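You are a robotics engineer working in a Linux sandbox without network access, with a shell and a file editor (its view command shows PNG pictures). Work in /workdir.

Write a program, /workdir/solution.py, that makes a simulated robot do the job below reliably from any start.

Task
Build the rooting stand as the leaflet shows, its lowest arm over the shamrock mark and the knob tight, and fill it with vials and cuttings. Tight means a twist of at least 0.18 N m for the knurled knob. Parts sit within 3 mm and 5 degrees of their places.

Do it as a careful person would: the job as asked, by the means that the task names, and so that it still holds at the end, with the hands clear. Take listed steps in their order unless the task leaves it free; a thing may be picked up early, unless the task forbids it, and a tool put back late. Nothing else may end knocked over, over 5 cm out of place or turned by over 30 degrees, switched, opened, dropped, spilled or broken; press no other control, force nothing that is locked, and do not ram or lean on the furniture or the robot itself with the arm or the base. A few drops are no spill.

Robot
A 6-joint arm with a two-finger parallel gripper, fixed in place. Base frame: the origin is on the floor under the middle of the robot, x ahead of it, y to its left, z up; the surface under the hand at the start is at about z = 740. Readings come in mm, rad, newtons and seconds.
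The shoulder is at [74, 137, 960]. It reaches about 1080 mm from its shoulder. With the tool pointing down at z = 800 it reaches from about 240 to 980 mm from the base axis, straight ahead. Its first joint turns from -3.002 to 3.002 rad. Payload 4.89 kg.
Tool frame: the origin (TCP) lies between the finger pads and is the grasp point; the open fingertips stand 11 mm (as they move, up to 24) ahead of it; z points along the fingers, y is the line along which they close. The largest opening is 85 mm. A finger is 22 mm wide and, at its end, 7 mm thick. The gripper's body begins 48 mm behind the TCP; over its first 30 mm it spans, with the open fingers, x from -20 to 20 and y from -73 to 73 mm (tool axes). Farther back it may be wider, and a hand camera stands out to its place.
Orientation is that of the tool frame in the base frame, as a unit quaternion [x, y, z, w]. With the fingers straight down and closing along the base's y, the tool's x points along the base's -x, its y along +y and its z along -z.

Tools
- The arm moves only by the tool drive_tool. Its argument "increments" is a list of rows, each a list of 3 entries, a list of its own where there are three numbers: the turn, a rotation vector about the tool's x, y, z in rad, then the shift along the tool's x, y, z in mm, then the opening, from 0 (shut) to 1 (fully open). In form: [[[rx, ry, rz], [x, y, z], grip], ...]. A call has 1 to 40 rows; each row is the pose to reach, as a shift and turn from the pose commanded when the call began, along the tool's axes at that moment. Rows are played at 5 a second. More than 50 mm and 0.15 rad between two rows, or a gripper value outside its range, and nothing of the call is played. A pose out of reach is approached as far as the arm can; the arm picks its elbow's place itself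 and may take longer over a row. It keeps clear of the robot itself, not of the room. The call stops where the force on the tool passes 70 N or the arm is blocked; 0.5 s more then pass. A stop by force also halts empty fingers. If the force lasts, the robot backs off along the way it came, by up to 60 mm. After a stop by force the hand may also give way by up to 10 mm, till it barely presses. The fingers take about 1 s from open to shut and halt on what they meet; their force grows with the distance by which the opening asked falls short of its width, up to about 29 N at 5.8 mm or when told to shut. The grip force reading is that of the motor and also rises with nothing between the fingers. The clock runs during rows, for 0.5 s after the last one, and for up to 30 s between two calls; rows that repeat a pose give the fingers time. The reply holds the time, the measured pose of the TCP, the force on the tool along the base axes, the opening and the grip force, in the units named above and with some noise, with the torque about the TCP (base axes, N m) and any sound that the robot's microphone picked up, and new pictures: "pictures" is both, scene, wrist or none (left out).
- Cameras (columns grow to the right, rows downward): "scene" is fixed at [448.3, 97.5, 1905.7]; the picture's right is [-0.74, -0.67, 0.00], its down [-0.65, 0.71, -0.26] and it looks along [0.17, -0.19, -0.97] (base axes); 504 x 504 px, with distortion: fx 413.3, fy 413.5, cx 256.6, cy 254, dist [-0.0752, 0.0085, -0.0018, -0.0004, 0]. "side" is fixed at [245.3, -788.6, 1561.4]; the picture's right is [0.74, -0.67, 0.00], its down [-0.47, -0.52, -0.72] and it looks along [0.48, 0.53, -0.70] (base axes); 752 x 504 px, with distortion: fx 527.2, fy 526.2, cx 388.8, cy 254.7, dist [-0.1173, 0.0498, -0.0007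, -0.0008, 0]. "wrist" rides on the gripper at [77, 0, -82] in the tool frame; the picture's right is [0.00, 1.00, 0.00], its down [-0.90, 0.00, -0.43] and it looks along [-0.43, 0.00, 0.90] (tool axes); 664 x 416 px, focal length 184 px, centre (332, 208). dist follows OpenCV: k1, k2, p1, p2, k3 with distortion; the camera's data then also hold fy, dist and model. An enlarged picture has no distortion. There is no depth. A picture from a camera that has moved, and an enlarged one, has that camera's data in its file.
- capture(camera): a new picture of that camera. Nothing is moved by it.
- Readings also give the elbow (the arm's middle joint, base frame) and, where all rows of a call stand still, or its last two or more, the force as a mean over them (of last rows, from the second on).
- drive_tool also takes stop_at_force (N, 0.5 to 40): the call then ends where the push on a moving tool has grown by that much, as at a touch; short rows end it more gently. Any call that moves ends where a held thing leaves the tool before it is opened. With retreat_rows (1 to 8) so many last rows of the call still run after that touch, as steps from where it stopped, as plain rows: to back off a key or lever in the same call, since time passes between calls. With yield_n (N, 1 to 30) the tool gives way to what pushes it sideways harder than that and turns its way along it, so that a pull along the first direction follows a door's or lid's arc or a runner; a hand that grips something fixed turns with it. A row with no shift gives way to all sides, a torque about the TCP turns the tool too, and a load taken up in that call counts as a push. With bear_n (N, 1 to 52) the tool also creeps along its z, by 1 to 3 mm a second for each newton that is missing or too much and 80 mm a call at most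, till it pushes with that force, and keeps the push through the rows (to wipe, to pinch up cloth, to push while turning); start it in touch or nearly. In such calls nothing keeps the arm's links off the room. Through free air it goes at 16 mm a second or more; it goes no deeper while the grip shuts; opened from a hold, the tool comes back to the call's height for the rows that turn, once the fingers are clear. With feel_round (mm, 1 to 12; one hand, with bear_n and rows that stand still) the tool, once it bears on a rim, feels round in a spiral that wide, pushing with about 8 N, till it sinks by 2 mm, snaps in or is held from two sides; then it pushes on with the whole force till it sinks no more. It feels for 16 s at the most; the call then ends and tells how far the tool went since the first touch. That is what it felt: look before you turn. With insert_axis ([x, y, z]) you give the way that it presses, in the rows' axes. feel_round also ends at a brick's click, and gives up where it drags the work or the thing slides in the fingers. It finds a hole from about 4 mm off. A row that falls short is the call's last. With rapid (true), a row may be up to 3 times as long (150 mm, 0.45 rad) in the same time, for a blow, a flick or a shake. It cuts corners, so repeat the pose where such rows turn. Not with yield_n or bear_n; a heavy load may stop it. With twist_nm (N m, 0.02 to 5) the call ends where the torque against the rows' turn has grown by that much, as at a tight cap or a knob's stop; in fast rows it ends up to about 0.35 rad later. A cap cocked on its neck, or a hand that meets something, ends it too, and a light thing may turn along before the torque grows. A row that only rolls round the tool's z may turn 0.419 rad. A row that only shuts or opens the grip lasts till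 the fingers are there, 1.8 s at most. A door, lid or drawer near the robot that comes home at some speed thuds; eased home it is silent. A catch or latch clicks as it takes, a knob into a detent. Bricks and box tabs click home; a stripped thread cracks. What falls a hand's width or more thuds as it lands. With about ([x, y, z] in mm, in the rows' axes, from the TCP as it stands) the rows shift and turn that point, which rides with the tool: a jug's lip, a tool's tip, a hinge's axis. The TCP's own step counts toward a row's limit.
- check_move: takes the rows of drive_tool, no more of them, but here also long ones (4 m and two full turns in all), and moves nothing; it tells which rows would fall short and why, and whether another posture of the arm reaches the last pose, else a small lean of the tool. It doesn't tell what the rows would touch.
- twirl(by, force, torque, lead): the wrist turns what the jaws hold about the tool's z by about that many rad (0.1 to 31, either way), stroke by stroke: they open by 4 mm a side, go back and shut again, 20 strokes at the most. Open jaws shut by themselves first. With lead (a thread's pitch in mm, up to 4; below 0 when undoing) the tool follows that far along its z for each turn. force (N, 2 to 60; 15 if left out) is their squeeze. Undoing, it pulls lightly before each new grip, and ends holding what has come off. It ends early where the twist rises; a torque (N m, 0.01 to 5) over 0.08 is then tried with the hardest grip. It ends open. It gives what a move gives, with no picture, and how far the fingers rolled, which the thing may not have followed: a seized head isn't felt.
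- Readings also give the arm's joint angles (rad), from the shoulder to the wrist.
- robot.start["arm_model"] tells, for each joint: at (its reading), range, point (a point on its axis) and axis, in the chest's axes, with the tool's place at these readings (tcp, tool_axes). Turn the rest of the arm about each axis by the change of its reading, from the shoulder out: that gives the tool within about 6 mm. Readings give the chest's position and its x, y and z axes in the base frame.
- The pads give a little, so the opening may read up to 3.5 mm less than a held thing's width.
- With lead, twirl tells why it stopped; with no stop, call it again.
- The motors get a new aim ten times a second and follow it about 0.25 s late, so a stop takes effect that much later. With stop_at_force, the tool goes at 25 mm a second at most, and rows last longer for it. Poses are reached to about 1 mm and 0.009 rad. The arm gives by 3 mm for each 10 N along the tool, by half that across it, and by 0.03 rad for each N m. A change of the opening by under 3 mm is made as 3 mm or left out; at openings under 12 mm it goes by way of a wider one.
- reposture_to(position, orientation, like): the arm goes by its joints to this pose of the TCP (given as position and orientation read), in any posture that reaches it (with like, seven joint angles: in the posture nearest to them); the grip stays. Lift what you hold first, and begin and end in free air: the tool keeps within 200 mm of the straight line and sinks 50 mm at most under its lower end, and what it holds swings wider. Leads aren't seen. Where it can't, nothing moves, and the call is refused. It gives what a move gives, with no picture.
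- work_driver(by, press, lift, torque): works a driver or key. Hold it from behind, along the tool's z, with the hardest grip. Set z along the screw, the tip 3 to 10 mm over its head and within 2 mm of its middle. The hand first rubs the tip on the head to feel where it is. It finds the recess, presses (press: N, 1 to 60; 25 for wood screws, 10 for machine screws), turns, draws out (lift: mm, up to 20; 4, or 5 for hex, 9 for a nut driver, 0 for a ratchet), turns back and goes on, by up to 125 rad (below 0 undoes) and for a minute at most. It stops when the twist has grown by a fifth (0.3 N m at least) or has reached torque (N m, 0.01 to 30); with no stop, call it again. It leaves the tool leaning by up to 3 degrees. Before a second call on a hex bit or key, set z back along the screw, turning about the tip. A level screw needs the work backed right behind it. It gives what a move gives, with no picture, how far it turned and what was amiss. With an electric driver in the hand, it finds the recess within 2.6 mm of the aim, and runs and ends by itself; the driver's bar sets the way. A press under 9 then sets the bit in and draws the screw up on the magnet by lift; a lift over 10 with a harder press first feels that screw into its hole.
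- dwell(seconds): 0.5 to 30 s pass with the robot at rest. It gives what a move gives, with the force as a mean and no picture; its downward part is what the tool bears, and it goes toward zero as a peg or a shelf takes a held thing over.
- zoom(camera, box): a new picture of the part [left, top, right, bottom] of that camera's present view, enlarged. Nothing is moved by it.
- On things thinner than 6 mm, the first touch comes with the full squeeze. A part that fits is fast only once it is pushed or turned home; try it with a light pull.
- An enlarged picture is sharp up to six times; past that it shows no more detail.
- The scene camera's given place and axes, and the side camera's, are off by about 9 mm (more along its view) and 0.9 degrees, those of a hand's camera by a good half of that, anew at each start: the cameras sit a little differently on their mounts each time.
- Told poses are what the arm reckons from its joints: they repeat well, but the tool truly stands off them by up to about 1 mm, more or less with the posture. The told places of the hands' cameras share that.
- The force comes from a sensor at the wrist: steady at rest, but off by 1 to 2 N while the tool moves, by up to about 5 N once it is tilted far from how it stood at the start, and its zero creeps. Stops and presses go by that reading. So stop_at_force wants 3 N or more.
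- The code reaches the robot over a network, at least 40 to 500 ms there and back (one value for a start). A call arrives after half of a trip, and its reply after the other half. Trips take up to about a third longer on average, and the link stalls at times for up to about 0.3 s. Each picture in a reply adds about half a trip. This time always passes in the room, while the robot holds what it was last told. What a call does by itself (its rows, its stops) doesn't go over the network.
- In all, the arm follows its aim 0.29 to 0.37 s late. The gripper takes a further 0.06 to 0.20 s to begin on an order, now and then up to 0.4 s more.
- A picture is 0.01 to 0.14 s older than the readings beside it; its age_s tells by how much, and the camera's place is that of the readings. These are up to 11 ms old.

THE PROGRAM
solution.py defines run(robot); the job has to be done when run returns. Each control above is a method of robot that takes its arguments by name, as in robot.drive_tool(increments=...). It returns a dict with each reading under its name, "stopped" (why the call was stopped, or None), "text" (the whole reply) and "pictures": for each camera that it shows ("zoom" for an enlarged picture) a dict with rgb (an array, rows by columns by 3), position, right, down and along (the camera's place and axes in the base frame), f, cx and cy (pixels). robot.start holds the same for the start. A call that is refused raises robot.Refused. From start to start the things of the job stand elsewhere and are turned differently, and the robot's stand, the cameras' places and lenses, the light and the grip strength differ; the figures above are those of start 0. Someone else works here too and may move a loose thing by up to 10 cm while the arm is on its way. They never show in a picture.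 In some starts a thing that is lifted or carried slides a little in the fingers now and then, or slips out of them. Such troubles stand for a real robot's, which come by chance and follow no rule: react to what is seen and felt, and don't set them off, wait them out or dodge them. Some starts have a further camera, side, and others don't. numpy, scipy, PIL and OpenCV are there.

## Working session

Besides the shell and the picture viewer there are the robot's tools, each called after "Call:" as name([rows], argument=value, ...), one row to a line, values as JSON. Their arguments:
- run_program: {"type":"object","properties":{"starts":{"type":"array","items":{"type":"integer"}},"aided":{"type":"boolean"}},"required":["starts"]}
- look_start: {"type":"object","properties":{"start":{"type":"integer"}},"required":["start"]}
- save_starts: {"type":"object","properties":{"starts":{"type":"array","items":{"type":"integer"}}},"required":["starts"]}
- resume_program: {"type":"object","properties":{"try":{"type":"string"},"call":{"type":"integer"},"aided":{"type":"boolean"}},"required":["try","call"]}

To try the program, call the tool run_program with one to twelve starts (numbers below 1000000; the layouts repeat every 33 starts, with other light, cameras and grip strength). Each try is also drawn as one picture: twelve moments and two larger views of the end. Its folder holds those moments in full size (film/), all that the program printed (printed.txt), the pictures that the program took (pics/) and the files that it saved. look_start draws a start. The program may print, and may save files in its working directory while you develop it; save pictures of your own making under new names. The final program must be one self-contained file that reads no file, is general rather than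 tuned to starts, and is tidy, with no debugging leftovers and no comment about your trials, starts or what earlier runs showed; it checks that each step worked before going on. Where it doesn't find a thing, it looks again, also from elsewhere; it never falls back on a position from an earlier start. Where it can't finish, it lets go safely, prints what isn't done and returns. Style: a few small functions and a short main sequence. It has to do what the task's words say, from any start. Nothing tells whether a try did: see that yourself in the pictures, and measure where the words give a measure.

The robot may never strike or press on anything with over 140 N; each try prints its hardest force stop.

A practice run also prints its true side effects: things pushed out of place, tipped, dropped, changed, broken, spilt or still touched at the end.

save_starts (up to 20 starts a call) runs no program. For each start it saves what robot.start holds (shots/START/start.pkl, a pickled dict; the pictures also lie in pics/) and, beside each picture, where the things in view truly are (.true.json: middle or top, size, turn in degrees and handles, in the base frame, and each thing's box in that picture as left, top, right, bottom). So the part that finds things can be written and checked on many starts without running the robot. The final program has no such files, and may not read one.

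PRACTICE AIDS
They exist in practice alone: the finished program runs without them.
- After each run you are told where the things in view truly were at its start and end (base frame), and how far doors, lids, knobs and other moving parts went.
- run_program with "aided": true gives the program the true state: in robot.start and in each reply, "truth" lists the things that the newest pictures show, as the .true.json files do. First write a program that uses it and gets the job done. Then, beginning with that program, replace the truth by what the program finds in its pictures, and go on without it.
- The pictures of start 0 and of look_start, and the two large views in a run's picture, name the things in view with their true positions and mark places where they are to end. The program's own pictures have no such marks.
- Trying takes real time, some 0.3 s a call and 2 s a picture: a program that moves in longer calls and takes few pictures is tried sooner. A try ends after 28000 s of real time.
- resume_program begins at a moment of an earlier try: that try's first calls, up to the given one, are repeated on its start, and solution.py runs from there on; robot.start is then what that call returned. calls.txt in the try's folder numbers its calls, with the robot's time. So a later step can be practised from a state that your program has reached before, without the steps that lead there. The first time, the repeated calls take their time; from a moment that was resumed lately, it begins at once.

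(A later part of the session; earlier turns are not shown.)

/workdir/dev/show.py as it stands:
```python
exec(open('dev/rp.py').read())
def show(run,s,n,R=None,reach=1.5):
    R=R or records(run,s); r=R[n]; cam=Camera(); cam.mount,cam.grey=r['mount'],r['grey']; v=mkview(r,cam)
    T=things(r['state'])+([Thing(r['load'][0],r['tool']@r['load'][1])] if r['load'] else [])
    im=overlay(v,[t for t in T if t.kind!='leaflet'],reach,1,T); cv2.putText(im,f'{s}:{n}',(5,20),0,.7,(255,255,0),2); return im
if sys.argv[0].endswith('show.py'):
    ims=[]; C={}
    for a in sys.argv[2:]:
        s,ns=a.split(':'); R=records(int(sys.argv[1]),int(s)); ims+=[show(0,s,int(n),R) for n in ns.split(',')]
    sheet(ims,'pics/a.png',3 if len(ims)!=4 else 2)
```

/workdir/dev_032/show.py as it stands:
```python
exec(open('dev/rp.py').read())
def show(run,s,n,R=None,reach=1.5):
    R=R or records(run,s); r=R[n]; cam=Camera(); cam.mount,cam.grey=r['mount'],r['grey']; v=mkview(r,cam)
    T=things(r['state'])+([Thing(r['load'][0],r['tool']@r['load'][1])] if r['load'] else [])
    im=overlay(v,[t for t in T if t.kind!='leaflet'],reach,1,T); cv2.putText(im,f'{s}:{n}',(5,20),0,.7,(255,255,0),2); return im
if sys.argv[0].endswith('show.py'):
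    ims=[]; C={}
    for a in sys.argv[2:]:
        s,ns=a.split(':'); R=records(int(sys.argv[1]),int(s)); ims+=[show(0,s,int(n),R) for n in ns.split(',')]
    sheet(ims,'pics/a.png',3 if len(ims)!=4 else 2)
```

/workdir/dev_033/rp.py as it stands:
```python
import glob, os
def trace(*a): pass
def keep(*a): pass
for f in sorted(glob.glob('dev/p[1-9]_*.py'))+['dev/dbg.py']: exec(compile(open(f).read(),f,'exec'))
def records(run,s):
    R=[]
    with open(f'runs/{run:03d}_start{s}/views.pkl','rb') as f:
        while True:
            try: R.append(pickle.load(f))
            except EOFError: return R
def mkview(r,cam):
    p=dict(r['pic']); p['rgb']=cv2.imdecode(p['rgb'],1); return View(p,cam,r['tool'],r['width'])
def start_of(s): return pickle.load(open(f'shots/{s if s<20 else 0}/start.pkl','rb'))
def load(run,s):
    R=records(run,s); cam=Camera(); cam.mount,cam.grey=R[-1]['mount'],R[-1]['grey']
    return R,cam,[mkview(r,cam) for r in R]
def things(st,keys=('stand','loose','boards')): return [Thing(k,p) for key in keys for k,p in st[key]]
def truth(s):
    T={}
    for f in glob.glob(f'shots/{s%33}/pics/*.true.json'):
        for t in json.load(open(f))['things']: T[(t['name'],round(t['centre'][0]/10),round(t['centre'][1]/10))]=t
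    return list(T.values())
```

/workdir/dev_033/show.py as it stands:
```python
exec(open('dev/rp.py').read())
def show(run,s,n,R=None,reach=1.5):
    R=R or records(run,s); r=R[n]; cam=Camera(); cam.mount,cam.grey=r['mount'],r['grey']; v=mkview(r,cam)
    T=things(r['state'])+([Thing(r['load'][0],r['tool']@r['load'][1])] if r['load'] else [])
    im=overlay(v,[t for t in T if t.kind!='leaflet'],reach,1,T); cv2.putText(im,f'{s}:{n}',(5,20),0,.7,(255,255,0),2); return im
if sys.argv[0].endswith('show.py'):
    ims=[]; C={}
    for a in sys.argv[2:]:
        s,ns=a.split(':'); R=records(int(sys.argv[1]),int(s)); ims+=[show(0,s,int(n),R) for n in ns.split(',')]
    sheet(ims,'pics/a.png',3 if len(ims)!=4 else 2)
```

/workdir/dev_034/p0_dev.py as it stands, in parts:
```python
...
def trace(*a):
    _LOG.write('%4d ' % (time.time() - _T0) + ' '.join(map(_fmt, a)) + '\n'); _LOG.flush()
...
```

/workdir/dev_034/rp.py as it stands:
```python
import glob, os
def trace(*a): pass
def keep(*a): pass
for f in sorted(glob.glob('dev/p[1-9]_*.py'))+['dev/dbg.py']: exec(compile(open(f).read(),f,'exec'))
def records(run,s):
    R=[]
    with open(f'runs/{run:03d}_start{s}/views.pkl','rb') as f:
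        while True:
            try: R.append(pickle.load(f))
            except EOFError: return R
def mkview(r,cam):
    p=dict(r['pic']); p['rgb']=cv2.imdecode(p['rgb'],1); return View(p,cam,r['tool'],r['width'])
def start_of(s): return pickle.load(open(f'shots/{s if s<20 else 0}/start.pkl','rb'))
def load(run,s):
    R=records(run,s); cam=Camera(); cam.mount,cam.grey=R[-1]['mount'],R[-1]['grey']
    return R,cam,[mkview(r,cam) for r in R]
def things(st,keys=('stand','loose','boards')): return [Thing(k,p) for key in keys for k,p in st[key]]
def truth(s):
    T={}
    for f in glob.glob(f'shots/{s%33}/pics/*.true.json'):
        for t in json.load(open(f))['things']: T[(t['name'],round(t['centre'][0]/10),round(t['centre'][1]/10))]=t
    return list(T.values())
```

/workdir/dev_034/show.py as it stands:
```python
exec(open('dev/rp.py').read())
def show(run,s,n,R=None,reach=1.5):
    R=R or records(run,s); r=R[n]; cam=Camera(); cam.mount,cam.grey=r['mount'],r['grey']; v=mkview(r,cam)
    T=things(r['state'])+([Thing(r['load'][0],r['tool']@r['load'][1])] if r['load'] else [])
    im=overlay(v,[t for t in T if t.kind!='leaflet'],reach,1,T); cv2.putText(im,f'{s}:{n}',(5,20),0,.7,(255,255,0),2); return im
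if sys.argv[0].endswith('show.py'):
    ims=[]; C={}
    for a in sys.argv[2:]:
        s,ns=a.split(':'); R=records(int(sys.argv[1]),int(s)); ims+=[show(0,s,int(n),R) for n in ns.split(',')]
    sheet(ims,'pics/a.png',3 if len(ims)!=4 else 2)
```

```bash
cd /workdir && awk '/STEP 6 arm 0/,/STEP 6 arm 1/' runs/034_start14/trace.txt | cut -c1-200; awk '/STEP 4 arm 0/,/STEP 4 arm 2/' runs/034_start7/trace.txt | cut -c1-270
```

```text
 780 STEP 6 arm 0
 780 choice arm [1087.0, -296.0, 746.0] cost 2.76 grip 1.80 place 0.00 tilt -45 at [-9.0, -0.0, 26.0]
 784   play 23 [1031.90 -311.90 927.50] miss [-1.02, -0.48, 0.02] [0.23, -0.17, 0.08] F [1.2, 3.2, 0.7] T [-0.28 0.10 -0.34] w 49.60 0.00 t 376.80  
 784 view 54
 785 homing 0.83 0.82 [-0.13, 0.49, 0.01] []
 786   play 8 [1031.20 -240.40 797.00] miss [0.22, -0.21, 0.28] [0.0, -0.09, -0.28] F [1.6, 3.6, 0.8] T [-0.31 0.14 -0.40] w 49.60 0.00 t 379.40  
 787 view 55
 787 homing 0.58 0.18 [-0.1, 0.5, -0.02] [arm]
 789   play 11 [922.00 -249.40 951.70] miss [0.3, -0.21, -0.61] [-0.02, -0.11, 0.17] F [1.0, 3.3, 0.5] T [-0.45 0.14 -0.22] w 49.60 0.10 t 382.60  
 789 view 56
 790 map [[spacer [916.0, -213.0, 748.0] 0.75] [arm [1087.0, -296.0, 746.0] 0.66] [vial [1066.0, -491.0, 753.0] 0.46]]
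 790 SETBACK things are not where they were
 790 STEP 6 arm 1
 716 STEP 4 arm 0
 716 choice arm [40.0, 729.0, 746.0] cost 0.46 grip 0.18 place 0.15 tilt 36 at [7.0, -0.0, 27.0]
 718   play 15 [-83.10 708.20 845.10] miss [0.56, -1.35, -0.75] [0.01, -0.22, 0.03] F [1.2, 2.2, 0.2] T [-0.24 0.15 -0.20] w 49.30 0.00 t 327.80  
 719 view 44
 719 homing 0.90 0.90 [-0.13, 0.37, -0.02] []
 721   play 9 [42.70 726.00 803.10] miss [0.43, 0.39, 0.31] [0.03, 0.05, 0.09] F [1.2, 1.9, 1.1] T [-0.16 0.20 -0.18] w 49.30 0.10 t 331.10  
 721 view 45
 721 homing 0.91 0.92 [0.05, 0.12, -0.02] []
 722   play 3 [48.90 720.90 791.10] miss [-0.45, -0.12, -0.5] [-0.04, 0.13, 0.18] F [0.4, 2.5, -0.1] T [-0.30 0.05 -0.18] w 49.30 0.00 t 333.20  
 724   play 8 5 [62.50 708.30 766.90] miss [0.31, -0.11, -0.03] [-0.14, -0.04, -0.12] F [0.8, 2.3, 0.3] T [-0.26 0.13 -0.17] w 49.30 0.00 t 335.80  
 727   play 3 [62.50 708.30 767.10] miss [0.12, 0.0, -0.16] [-0.0, 0.0, -0.0] F [0.5, 2.2, 0.0] T [-0.27 0.06 -0.15] w 35.30 26.70 t 338.40  
 729   play 3 [62.50 708.30 767.10] miss [-0.0, -0.0, -0.0] [-0.0, 0.0, -0.0] F [0.4, 2.1, 0.1] T [-0.25 0.05 -0.13] w 35.30 26.70 t 340.00  
 732   play 10 12 [62.60 708.30 811.70] miss [-0.18, -0.07, 0.37] [-0.04, -0.1, -0.01] F [1.1, 1.4, -0.8] T [-0.19 0.09 -0.16] w 35.30 26.30 t 343.00  
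 732 view 46
 732 load 0.91 0.91 [0.22, 0.08, -0.07] [-0.1, -0.72, 0.06]
 739   play 21 [271.90 485.70 984.10] miss [-0.44, 0.34, -0.09] [0.2, 0.09, -0.36] F [0.5, 1.3, 0.4] T [-0.19 0.05 0.04] w 35.30 26.20 t 348.80  
 743   play 12 [277.20 378.00 1000.40] miss [0.27, -0.91, 0.16] [-0.16, -0.14, 0.14] F [0.7, 0.5, 1.0] T [-0.15 0.04 0.07] w 35.30 26.90 t 352.20  
 743 view 47
 746   play 6 [364.90 401.90 1000.90] miss [-0.49, -0.02, -0.42] [-0.31, 0.14, -0.08] F [0.0, -0.4, 0.4] T [-0.01 -0.05 -0.02] w 35.30 26.80 t 354.90  
 747 view 48
 747 stand 0.73 [-0.21, -0.27, 0.03] -0.02
 747 load 0.85 0.85 [-0.75, -0.04, 0.91] [-0.03, -1.33, -0.0]
 750   play 5 [312.10 424.50 985.50] miss [0.13, -0.16, 0.01] [-0.18, 0.22, -0.11] F [1.5, 0.0, 0.6] T [-0.05 0.13 0.13] w 35.30 26.20 t 357.50  
 756   play 39 5 [312.20 424.10 933.50] miss [37.87, 0.13, -49.18] [0.13, -0.24, 0.19] F [0.1, -0.4, 2.1] T [-0.03 -0.02 0.00] w 35.30 26.10 t 362.80 stopped in row 22: the force on the tool changed by as much as was asked; the commanded pose now lies on the row's line,
 756 slid [-0.08, -0.34, 59.57] [-1.4, -0.4, 1.5]
 759   play 2 [312.10 424.10 934.30] miss [-0.1, 0.12, 0.18] [0.13, -0.24, 0.19] F [0.3, -0.3, 0.8] T [-0.05 -0.02 0.03] w 35.30 26.60 t 364.10  
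 762   play 19 5 [312.00 424.10 933.30] miss [38.03, 0.32, -48.8] [0.16, -0.22, 0.1] F [0.7, 0.0, 1.5] T [-0.05 0.04 0.06] w 35.30 26.60 t 365.40 stopped in row 3: the force on the tool changed by as much as was asked; the commanded pose now lies on the row's line, as f
 762 slid [-0.28, -0.34, 59.37] [-0.8, 0.0, 0.9]
 766   play 2 [311.90 424.00 933.30] miss [-0.69, -0.01, 0.73] [-0.19, -0.13, 0.08] F [0.4, -0.9, -1.9] T [-0.21 -0.03 0.01] w 35.30 26.60 t 366.80  
 769   play 19 7 [311.90 424.00 932.80] miss [37.6, 0.29, -48.51] [-0.09, 0.16, -0.08] F [0.1, -0.7, 1.0] T [-0.02 -0.03 0.00] w 35.30 26.00 t 368.20 stopped in row 3: the force on the tool changed by as much as was asked; the commanded pose now lies on the row's line, 
 769 slid [-0.38, -0.44, 58.87] [-1.4, -0.7, 0.4]
 771   play 2 [311.60 424.00 933.60] miss [-0.02, -0.06, 0.23] [-0.18, 0.05, -0.02] F [2.7, -1.4, -0.9] T [-0.09 -0.07 0.00] w 35.30 27.20 t 369.60  
 775   play 19 9 [311.60 424.40 931.30] miss [37.16, 0.34, -46.95] [-0.09, 0.16, -0.08] F [1.5, 0.4, 0.1] T [-0.10 -0.05 -0.01] w 35.30 26.00 t 371.00 stopped in row 3: the force on the tool changed by as much as was asked; the commanded pose now lies on the row's line,
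 775 slid [-0.68, -0.04, 57.37] [0.0, 0.4, -0.5]
 779   play 2 [311.90 424.20 932.20] miss [-0.32, 0.22, -0.12] [0.29, 0.04, -0.12] F [3.0, -0.8, -1.9] T [-0.16 -0.10 -0.07] w 35.30 26.30 t 372.50  
 785   play 19 11 [312.20 424.30 904.80] miss [20.24, 0.69, -26.54] [0.29, 0.04, -0.12] F [0.9, -0.1, -0.5] T [-0.11 -0.03 -0.01] w 35.30 26.00 t 375.00 stopped in row 9: the force on the tool changed by as much as was asked; the commanded pose now lies on the row's lin
 785 slid [-0.08, -0.14, 30.87] [-0.6, -0.1, -1.1]
 789   play 2 [311.90 424.30 905.20] miss [-0.31, -0.2, 0.52] [-0.2, -0.01, 0.32] F [3.5, -0.6, -2.2] T [-0.15 -0.12 -0.01] w 35.30 26.60 t 376.40  
 798   play 17 15 [311.10 424.40 989.60] miss [0.97, -0.74, -0.74] [0.07, 0.09, 0.02] F [0.2, -0.2, 0.2] T [-0.01 0.00 0.00] w 35.30 26.30 t 380.80  
 798 SETBACK it did not go home
 798 STEP 4 arm 1
 800   play 5 [278.70 376.70 1000.10] miss [-0.22, -0.12, 0.42] [0.03, -0.18, -0.28] F [0.8, -0.1, 0.6] T [-0.06 0.06 0.07] w 35.30 26.90 t 382.90  
 801 view 49
 803   play 6 [365.50 400.90 1000.80] miss [-0.39, -0.01, -0.05] [-0.14, 0.08, 0.34] F [-0.7, -0.1, 1.2] T [-0.12 -0.13 -0.05] w 35.30 26.90 t 385.60  
 804 view 50
 804 stand 0.66 [0.21, 0.13, -0.04] 0.01
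 804 load 0.86 0.86 [-0.86, -0.05, 1.3] [-0.01, -0.76, -0.03]
 807   play 5 [312.40 423.70 987.50] miss [0.34, 0.08, -0.59] [0.07, -0.24, -0.23] F [0.3, -0.5, 1.1] T [-0.04 -0.02 0.01] w 35.30 26.30 t 388.30  
 814   play 40 5 [312.60 424.00 932.70] miss [37.49, 0.61, -46.68] [-0.13, 0.26, 0.11] F [0.4, 0.3, 2.2] T [-0.10 -0.05 0.06] w 35.30 26.60 t 393.80 stopped in row 24: the force on the tool changed by as much as was asked; the commanded pose now lies on the row's line, 
 814 slid [0.3, 0.22, 57.37] [0.1, 0.8, 1.1]
 818   play 2 [312.50 424.10 933.50] miss [-0.12, -0.12, 0.16] [0.16, 0.29, -0.22] F [0.5, -0.2, 0.8] T [-0.10 0.02 0.05] w 35.30 26.50 t 395.10  
 821   play 19 5 [312.50 424.10 933.20] miss [37.71, 0.15, -47.15] [0.16, 0.29, -0.22] F [0.8, 0.0, 1.4] T [-0.06 0.05 0.05] w 35.30 26.70 t 396.50 stopped in row 3: the force on the tool changed by as much as was asked; the commanded pose now lies on the row's line, as
 821 slid [0.2, 0.32, 57.87] [0.5, 0.5, 0.3]
 824   play 2 [312.60 424.10 934.40] miss [0.06, 0.0, -0.21] [0.09, -0.13, 0.38] F [0.5, -0.1, 0.9] T [-0.10 0.02 0.05] w 35.30 26.60 t 397.80  
 826   play 19 7 [312.40 424.20 931.70] miss [36.82, 0.1, -45.94] [0.03, -0.22, 0.36] F [0.0, 0.4, 1.1] T [-0.12 -0.06 0.03] w 35.30 27.00 t 399.20 stopped in row 3: the force on the tool changed by as much as was asked; the commanded pose now lies on the row's line, as
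 826 slid [0.1, 0.42, 56.37] [-0.3, 0.9, 0.0]
 830   play 2 [312.30 424.20 932.10] miss [-0.46, -0.09, 0.4] [-0.24, -0.28, -0.34] F [-0.2, -0.3, -0.9] T [-0.18 -0.06 -0.07] w 35.30 26.30 t 400.60  
 834   play 19 9 [312.30 424.20 931.60] miss [36.61, 0.17, -45.98] [-0.12, -0.2, -0.47] F [0.1, -0.2, 0.1] T [-0.04 -0.05 -0.01] w 35.30 26.00 t 401.90 stopped in row 3: the force on the tool changed by as much as was asked; the commanded pose now lies on the row's line
 834 slid [-0.0, 0.42, 56.27] [-0.2, 0.3, -1.0]
 837   play 2 [312.40 424.00 932.70] miss [-0.15, 0.06, -0.25] [-0.14, 0.08, 0.21] F [0.4, -0.3, 0.2] T [-0.08 -0.01 0.03] w 35.30 26.40 t 403.40  
 840   play 19 11 [311.70 423.90 930.80] miss [36.06, -0.39, -45.39] [-0.14, 0.08, 0.21] F [0.3, -1.1, -0.3] T [-0.06 -0.03 0.01] w 35.30 26.50 t 404.70 stopped in row 3: the force on the tool changed by as much as was asked; the commanded pose now lies on the row's lin
 840 slid [-0.6, 0.12, 55.47] [0.0, -0.6, -1.4]
 844   play 2 [312.30 424.10 932.70] miss [0.65, 0.66, -0.63] [0.15, 0.11, -0.13] F [1.2, -1.0, 0.8] T [-0.08 0.03 0.04] w 35.30 26.30 t 406.10  
 849   play 12 15 [312.10 424.50 989.80] miss [0.33, -0.08, 0.3] [0.14, -0.07, -0.12] F [0.5, 0.2, 0.8] T [-0.11 0.01 0.02] w 35.30 26.80 t 409.50  
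 852   play 7 [374.90 322.90 1093.70] miss [-0.26, -0.64, 0.27] [-0.05, 0.01, 0.34] F [0.8, 0.2, 0.8] T [-0.10 0.02 0.06] w 35.30 27.00 t 412.00  
 853 view 51
 856   play 11 [232.80 479.90 1109.70] miss [-0.56, 0.39, -0.83] [-0.25, -0.05, 0.12] F [0.2, 0.2, 0.1] T [-0.01 0.02 0.00] w 35.30 26.20 t 415.60  
 857 view 52
 862   play 15 [262.40 354.40 1108.10] miss [-0.13, 0.12, 0.77] [0.1, 0.06, 0.12] F [0.7, 1.8, 0.1] T [-0.28 0.10 0.00] w 35.30 26.10 t 420.10  
 863 view 53
 867   play 15 [388.00 385.30 1108.40] miss [-0.42, -0.62, 0.47] [-0.06, -0.22, -0.02] F [-0.2, 1.0, 0.4] T [-0.16 -0.06 0.00] w 35.30 26.80 t 424.60  
 868 view 54
 871   play 11 [182.90 428.30 1093.90] miss [-0.21, 1.77, 0.04] [0.16, 0.03, -0.35] F [1.0, 2.0, -0.5] T [-0.19 0.08 -0.18] w 35.30 26.30 t 428.30  
 872 view 55
 874 stand moved 0.66 [310.64, 432.74, 740.04] [-0.4, -0.6, -0.04, -0.0, 0.0, -0.0]
 874 SETBACK it did not go home
 874 STEP 4 arm 2
```

```bash
cd /workdir && python3 dev/show.py 34 14:54,55,56 7:47,48,49; grep -h "slid" runs/03[34]*/trace.txt | awk '{z=$5; gsub(/\]/,"",z); print int(z/5)*5}' | sort -n | uniq -c; for f in runs/03[34]*/trace.txt; do awk -v f=$f '/STEP/{s=$3" "$4} $2=="slid"{z=$5; gsub(/\]/,"",z); if (z>4) a[s]=a[s]" "z} END{for(k in a) print f,k,a[k]}' $f; done | cut -c6-
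```

```text
    466 0
     10 5
      6 10
      7 15
      7 20
     12 25
      7 30
      6 35
      5 40
      1 45
      2 50
     21 55
      3 60
      1 65
      1 70
      4 80
      1 85
      4 90
      1 95
      2 100
      4 105
      1 110
      1 120
      3 135
      1 140
      5 145
      2 150
033_start0/trace.txt 0 collar  7.34
033_start0/trace.txt 5 spacer  57.51
033_start1/trace.txt 2 arm  44.23
033_start1/trace.txt 14 vial  59.76 59.76 59.66 59.36 59.46 60.22 59.82 60.02 59.62 58.62
033_start12/trace.txt 0 collar  6.69
033_start12/trace.txt 2 arm  81.17
033_start12/trace.txt 1 sleeve  72.04
033_start18/trace.txt 2 arm  97.45
033_start18/trace.txt 8 arm  5.95
033_start18/trace.txt 5 spacer  57.0 48.2 42.8
033_start19/trace.txt 2 arm  94.0
033_start19/trace.txt 1 sleeve  87.31
033_start2/trace.txt 4 arm  52.43
033_start2/trace.txt 8 arm  5.53 5.93 5.43 5.83 4.93
034_start11/trace.txt 0 collar  6.73
034_start11/trace.txt 1 sleeve  92.12 91.92
034_start13/trace.txt 4 arm  65.41
034_start13/trace.txt 5 spacer  54.36 40.76
034_start14/trace.txt 6 arm  4.63
034_start17/trace.txt 1 sleeve  94.0 80.9 80.4
034_start18/trace.txt 6 arm  41.19
034_start5/trace.txt 9 washer  4.56 4.66
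034_start5/trace.txt 3 spacer  84.9
034_start5/trace.txt 1 sleeve  63.68
034_start6/trace.txt 7 spacer  5.69
034_start7/trace.txt 4 arm  59.57 59.37 58.87 57.37 57.37 57.87 56.37 56.27 55.47 44.41
034_start7/trace.txt 18 purple  7.04
034_start8/trace.txt 6 arm  4.35
034_start9/trace.txt 5 spacer  57.61 56.61
```

View /workdir/pics/a.png

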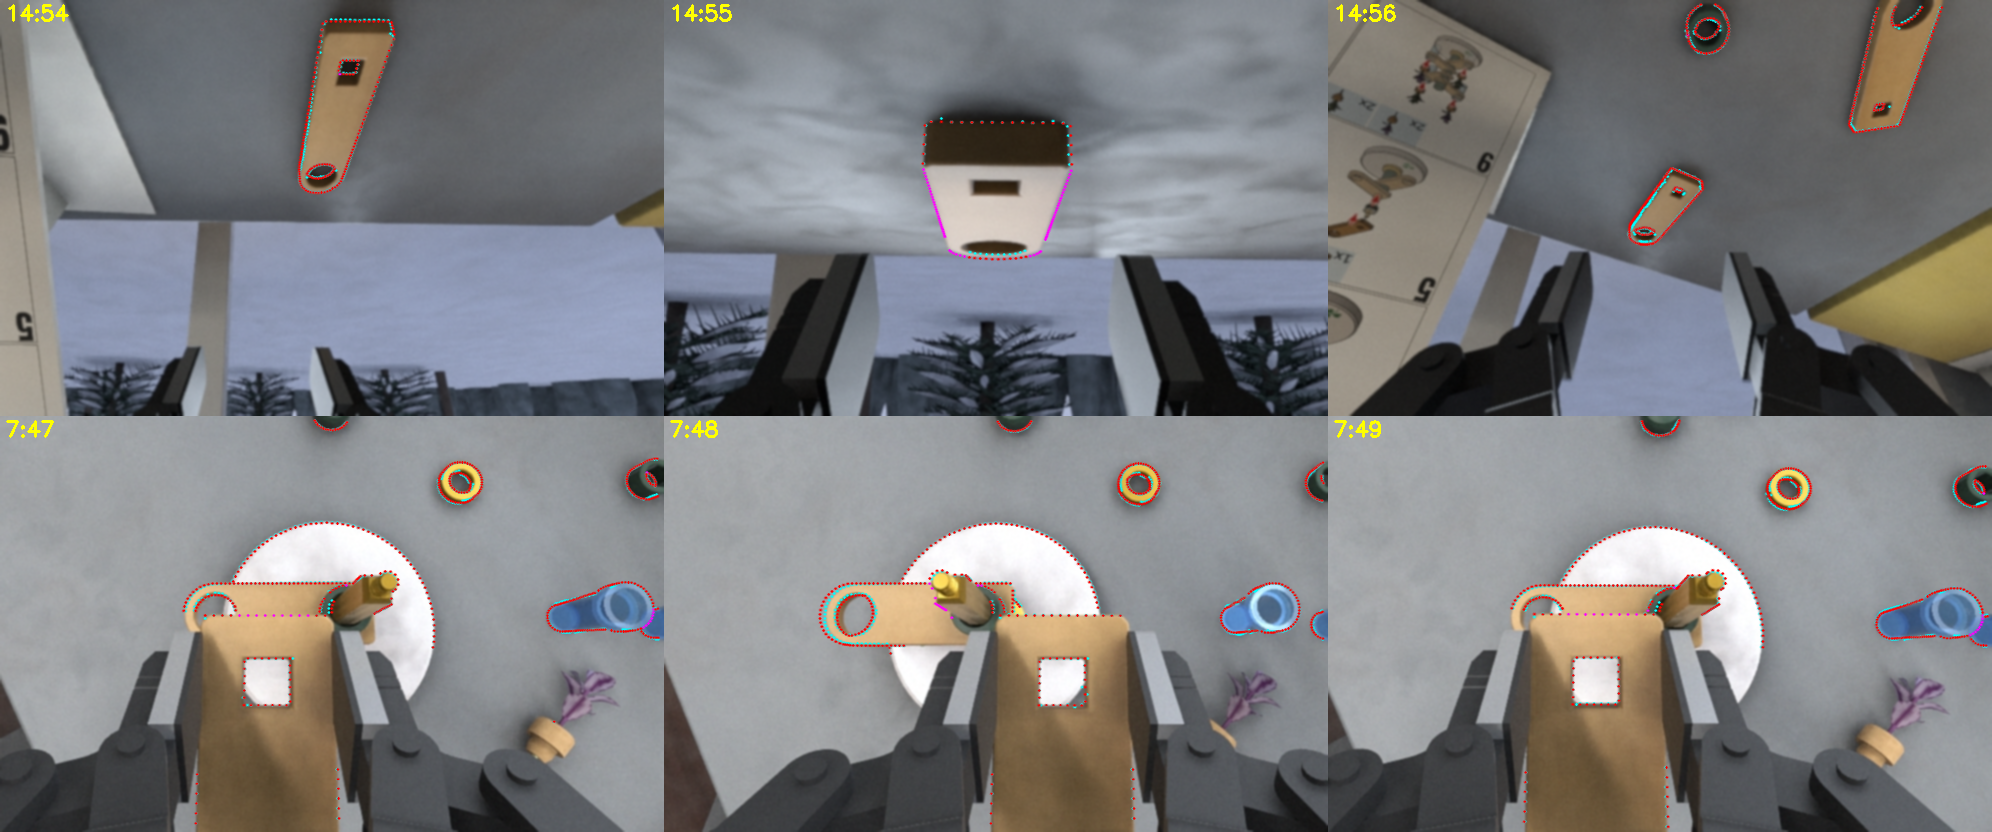

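```bash
cd /workdir && cat > dev/t25.py <<'EOF'
import re,glob,sys,numpy as np
from collections import defaultdict
rows=defaultdict(list)
for f in sorted(sum([glob.glob(f'runs/{r}_start*/trace.txt') for r in sys.argv[1:]],[])):
    cur=None
    for l in open(f):
        m=re.search(r'choice (\w+) .*tilt (-?\d+) at (.*)',l)
        if m: cur=dict(kind=m[1],tilt=int(m[2]),at=m[3],d=[],slid=[],f=f[5:16]); continue
        if cur is None: continue
        if l[5:].startswith('load'):
            v=[float(x) for x in re.findall(r'-?\d+\.?\d*',l[5:])]; cur['d'].append(v)
        if l[5:].startswith('slid'):
            v=[float(x) for x in re.findall(r'-?\d+\.?\d*',l[5:])]; cur['slid'].append(v[2])
            if len(cur['slid'])==1: cur['tot']=np.sum(cur['d'],0); cur['n']=len(cur['d']); rows[cur['kind']].append(cur)
np.set_printoptions(precision=2,suppress=True,linewidth=200)
for k,R in rows.items():
    T=np.array([r['tot'][2:] for r in R]); print(k,len(R),'median',np.median(T,0),'mad',1.48*np.median(abs(T-np.median(T,0)),0))
for r in sorted(rows['arm'],key=lambda r:r['tot'][6]): print(r['f'],r['tilt'],r['at'],[(d[6]) for d in r['d'][:r['n']]],r['tot'][[2,4]],r['slid'])
EOF
python3 dev/t25.py 033 034 | cut -c1-170
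```

```text
collar 24 median [ 1.08 -0.15 -1.    0.03 -0.51  0.04] mad [0.38 0.41 0.67 0.07 0.47 0.08]
sleeve 24 median [ 0.34 -0.18 -0.08  0.    0.26 -0.01] mad [0.23 0.24 0.44 0.06 0.16 0.07]
arm 96 median [ 0.17 -0.04 -0.06 -0.02 -0.09  0.02] mad [0.47 0.47 0.63 0.16 0.64 0.24]
spacer 72 median [-0.09 -0.13  0.33 -0.01  0.26 -0.01] mad [0.29 0.53 0.41 0.04 0.72 0.04]
washer 23 median [ 0.9   0.01 -1.35  0.01  0.54  0.  ] mad [0.5  0.34 0.78 0.01 1.05 0.01]
vial 93 median [-0.41 -0.01  0.36 -0.06 -0.07  0.  ] mad [0.47 0.18 0.38 0.28 0.31 0.01]
spider 46 median [-0.28 -0.05  0.64 -0.01 -0.15  0.12] mad [0.59 0.47 0.47 0.16 0.73 0.45]
purple 45 median [-0.2   0.03  0.8   0.   -0.18 -0.13] mad [0.52 0.33 0.65 0.12 0.68 0.47]
034_start7/ 36 [7.0, -0.0, 27.0] [-0.72, -1.33] [-0.53  0.84] [59.57, 59.37, 58.87, 57.37, 30.87, 57.37, 57.87, 56.37, 56.27, 55.47]
033_start19 36 [7.0, -0.0, 27.0] [-0.73, -1.1] [-0.03 -0.1 ] [35.77, 35.07, 0.97]
033_start3/ 36 [7.0, -0.0, 27.0] [-0.85, -0.66] [-0.5   0.66] [-0.44]
034_start10 36 [7.0, -0.0, 27.0] [-0.4, -1.05] [-0.54  0.77] [-0.89]
033_start12 45 [-9.0, 0.0, 26.0] [-1.63, 0.25] [ 1.09 -1.32] [81.17, 1.67]
033_start4/ 36 [7.0, -0.0, 27.0] [-0.11, -1.25] [-0.35  0.37] [-0.53]
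033_start3/ 45 [-9.0, 0.0, 26.0] [-0.45, -0.65] [ 0.28 -0.51] [1.02]
033_start8/ 45 [-9.0, 0.0, 26.0] [-0.77, -0.33] [ 0.57 -0.44] [0.91]
034_start11 36 [7.0, -0.0, 27.0] [-0.22, -0.82] [-0.32  0.1 ] [-0.88]
034_start8/ 45 [-9.0, 0.0, 26.0] [-1.11, 0.16] [ 0.55 -0.73] [1.17]
034_start17 36 [7.0, -0.0, 27.0] [-0.09, -0.7] [-0.03 -0.09] [-0.2]
034_start16 36 [7.0, -0.0, 27.0] [-0.18, -0.56] [-0.25 -0.06] [-0.65]
033_start12 45 [-9.0, 0.0, 26.0] [0.19, -0.89] [ 0.93 -0.59] [0.85]
034_start7/ 45 [39.0, -0.0, 26.0] [0.36, -1.04] [-1.44  1.21] [44.41, 37.21, 30.11, 23.01, 22.31, 0.01]
034_start7/ 36 [7.0, -0.0, 27.0] [-0.06, -0.62] [-0.16 -0.28] [-0.76]
034_start8/ 45 [-9.0, 0.0, 26.0] [-0.09, -0.52] [ 0.87 -0.25] [0.08]
034_start9/ 36 [-7.0, 0.0, 27.0] [-0.2, -0.41] [-0.76  0.91] [-1.29]
034_start13 27 [6.0, -0.0, 27.0] [-0.58, 0.0] [-0.1  0.2] [0.0]
033_start0/ 36 [7.0, -0.0, 27.0] [-0.06, -0.5] [ 0.25 -0.45] [-0.01]
033_start0/ 45 [9.0, -0.0, 26.0] [-0.11, -0.42] [ 0.28 -0.35] [0.04]
033_start2/ 36 [7.0, -0.0, 27.0] [-0.41, -0.1] [-0.92  1.93] [5.53, 5.93, 5.43, 5.83, 4.93, 3.54, 3.04, 3.34, 2.84, 2.64]
033_start19 45 [-9.0, 0.0, 26.0] [-0.09, -0.4] [ 1.26 -0.95] [94.0, 1.6]
033_start18 45 [9.0, -0.0, 26.0] [-0.25, -0.19] [ 0.48 -0.32] [97.45, 0.35]
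033_start1/ 36 [7.0, -0.0, 27.0] [-0.48, 0.06] [-0.26  0.21] [0.71]
034_start5/ 18 [-4.0, 0.0, 27.0] [-0.3, -0.09] [ 0.36 -0.06] [19.3, 0.4]
034_start6/ 45 [9.0, -0.0, 26.0] [0.09, -0.48] [ 0.45 -0.53] [0.41]
034_start8/ 27 [-6.0, 0.0, 27.0] [-0.06, -0.33] [0.56 0.03] [37.31, 0.31]
034_start16 18 [-4.0, 0.0, 27.0] [-0.23, -0.13] [0.01 0.18] [-0.6]
034_start6/ 36 [7.0, -0.0, 27.0] [-0.41, 0.06] [-0.55 -0.1 ] [-0.45]
033_start12 45 [39.0, -0.0, 26.0] [0.18, -0.52] [-0.06 -0.31] [0.28]
033_start15 45 [9.0, -0.0, 26.0] [0.24, -0.57] [ 0.69 -0.21] [0.92]
033_start19 45 [9.0, -0.0, 26.0] [0.57, -0.88] [ 0.24 -0.31] [-0.22]
033_start0/ 36 [-7.0, 0.0, 27.0] [-0.61, 0.31] [ 0.05 -0.62] [0.12]
033_start19 45 [-9.0, 0.0, 26.0] [0.27, -0.56] [ 0.78 -0.8 ] [1.47]
034_start18 45 [-9.0, 0.0, 26.0] [0.23, -0.51] [ 0.46 -0.28] [41.19, -0.01]
033_start18 45 [-9.0, 0.0, 26.0] [0.11, -0.36] [ 0.46 -0.23] [-0.05]
034_start17 18 [4.0, -0.0, 27.0] [0.12, -0.37] [ 0.21 -0.06] [0.49]
033_start18 27 [6.0, -0.0, 27.0] [0.82, -1.05] [ 0.36 -0.43] [0.26]
033_start1/ 45 [9.0, -0.0, 26.0] [-0.23, 0.01] [ 0.29 -0.1 ] [44.23, 29.13, 0.33]
034_start18 45 [9.0, -0.0, 26.0] [-0.07, -0.15] [ 0.44 -0.71] [0.6]
033_start15 45 [-9.0, 0.0, 26.0] [0.25, -0.47] [ 0.36 -0.58] [0.02]
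034_start9/ 45 [9.0, -0.0, 26.0] [-0.25, 0.04] [ 0.65 -0.76] [0.81]
034_start5/ 36 [-7.0, 0.0, 27.0] [-0.39, 0.2] [ 0.94 -0.49] [1.41]
033_start2/ 36 [-7.0, 0.0, 27.0] [0.05, -0.23] [ 0.37 -0.01] [-0.25]
034_start16 45 [9.0, -0.0, 26.0] [-0.24, 0.07] [ 0.18 -0.24] [0.76]
034_start14 45 [-9.0, 0.0, 26.0] [0.31, -0.47] [0.39 0.07] [-0.2]
033_start9/ -9 [2.0, 0.0, 26.0] [-0.75, 0.6] [-0.19 -0.1 ] [-0.74]
033_start2/ 45 [-9.0, 0.0, 26.0] [-0.17, 0.07] [ 0.19 -0.06] [52.43, 18.13, 0.53]
034_start14 45 [9.0, -0.0, 26.0] [-0.34, 0.26] [ 0.4  -0.32] [1.02]
034_start6/ 36 [-7.0, 0.0, 27.0] [0.34, -0.36] [-0.26  0.3 ] [0.34]
034_start11 45 [-9.0, 0.0, 26.0] [0.05, -0.04] [-0.07 -0.34] [0.05]
034_start9/ -9 [2.0, 0.0, 26.0] [-0.47, 0.53] [0.16 0.14] [-0.41]
033_start9/ 45 [9.0, -0.0, 26.0] [-0.06, 0.13] [ 0.29 -0.07] [-0.18]
033_start13 45 [9.0, -0.0, 26.0] [0.08, -0.0] [-0.41  1.05] [-1.25]
034_start10 45 [-9.0, 0.0, 26.0] [0.37, -0.28] [0.   1.08] [-0.99]
034_start13 45 [-9.0, 0.0, 26.0] [0.3, -0.15] [-0.06  0.74] [-0.47]
033_start13 45 [-9.0, 0.0, 26.0] [0.36, -0.19] [-0.6   1.39] [-1.46]
034_start16 36 [-7.0, 0.0, 27.0] [0.56, -0.37] [-0.13  0.35] [0.15]
034_start5/ 36 [7.0, -0.0, 27.0] [-0.1, 0.3] [ 1.01 -0.61] [1.04]
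034_start7/ 45 [9.0, -0.0, 26.0] [-0.09, 0.37] [ 0.34 -0.33] [0.29]
033_start15 45 [-9.0, 0.0, 26.0] [0.08, 0.21] [-0.22 -0.16] [0.13]
034_start13 27 [-6.0, 0.0, 27.0] [0.19, 0.11] [0.49 0.62] [-0.6]
034_start14 18 [4.0, -0.0, 27.0] [-0.51, 0.81] [ 0.06 -0.32] [4.63, 0.33]
034_start9/ 45 [-9.0, 0.0, 26.0] [-0.03, 0.35] [ 0.16 -0.13] [12.22, -0.98]
033_start8/ 27 [-6.0, 0.0, 27.0] [-0.11, 0.44] [0.48 0.26] [-0.85]
033_start1/ 45 [-9.0, 0.0, 26.0] [0.24, 0.1] [-0.33  0.36] [-0.19]
033_start15 36 [7.0, -0.0, 27.0] [-0.06, 0.4] [ 0.36 -0.67] [0.64]
033_start9/ 36 [-7.0, 0.0, 27.0] [-0.12, 0.46] [0.12 0.5 ] [-1.08]
034_start10 36 [-7.0, 0.0, 27.0] [0.35, 0.05] [-0.12  0.32] [-1.12]
034_start5/ 36 [7.0, -0.0, 27.0] [-0.0, 0.41] [0.22 1.18] [0.71]
034_start10 45 [-9.0, 0.0, 26.0] [0.15, 0.27] [-0.25  0.59] [-0.07]
033_start1/ 45 [-9.0, 0.0, 26.0] [0.11, 0.32] [-0.57  0.21] [-1.18]
034_start6/ 36 [-7.0, 0.0, 27.0] [-0.19, 0.63] [0.01 0.6 ] [-1.42]
034_start13 45 [9.0, -0.0, 26.0] [0.77, -0.32] [-0.05  0.16] [65.41, 22.11, -0.19]
033_start13 27 [-6.0, 0.0, 27.0] [0.22, 0.34] [-0.24  1.44] [-1.53]
033_start4/ 36 [-7.0, 0.0, 27.0] [0.49, 0.08] [-0.66  1.  ] [-0.75]
034_start17 27 [6.0, -0.0, 27.0] [0.26, 0.31] [ 0.5  -1.18] [1.33]
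033_start9/ 27 [6.0, -0.0, 27.0] [0.74, -0.11] [ 0.76 -0.57] [0.8]
033_start8/ 36 [-7.0, 0.0, 27.0] [-0.39, 1.08] [-0.15  0.48] [-0.51]
034_start7/ 36 [-7.0, 0.0, 27.0] [0.77, -0.08] [-0.58  0.51] [-0.19]
033_start2/ 45 [9.0, -0.0, 26.0] [-0.13, 0.84] [0.42 0.7 ] [-0.02]
034_start8/ 27 [6.0, -0.0, 27.0] [0.19, 0.56] [ 0.65 -1.1 ] [4.35, 0.75]
033_start3/ 36 [-7.0, 0.0, 27.0] [0.82, -0.05] [-0.02  0.36] [-0.76]
033_start13 27 [6.0, -0.0, 27.0] [-0.55, 1.4] [-0.24 -0.14] [-0.07]
033_start12 36 [-7.0, 0.0, 27.0] [0.53, 0.4] [-0.22 -0.31] [33.84, 0.14]
034_start17 36 [-7.0, 0.0, 27.0] [0.76, 0.23] [-0.15  0.62] [-0.29]
033_start0/ 27 [6.0, -0.0, 27.0] [0.73, 0.27] [ 0.93 -1.01] [0.77]
034_start11 18 [-4.0, 0.0, 27.0] [0.11, 0.93] [-0.07  0.92] [39.67, -1.13]
034_start18 27 [6.0, -0.0, 27.0] [0.44, 0.62] [0.4  0.27] [0.28]
034_start14 -45 [9.0, 0.0, 26.0] [-0.27, 1.4] [1.08 0.83] [-1.22]
034_start18 18 [-4.0, 0.0, 27.0] [-0.25, 1.4] [0.04 0.66] [-1.36]
033_start18 18 [-4.0, 0.0, 27.0] [-0.21, 1.48] [-0.18  0.9 ] [5.95, -1.55]
033_start4/ 27 [6.0, -0.0, 27.0] [0.91, 0.37] [ 0.32 -0.87] [0.96]
033_start3/ 45 [9.0, -0.0, 26.0] [-0.27, 1.6] [0.75 0.3 ] [16.16, 11.46, 1.26]
034_start11 27 [6.0, -0.0, 27.0] [0.7, 0.88] [ 0.92 -1.19] [1.33]
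033_start8/ 27 [6.0, -0.0, 27.0] [1.34, 0.26] [ 0.83 -1.07] [1.55]
```

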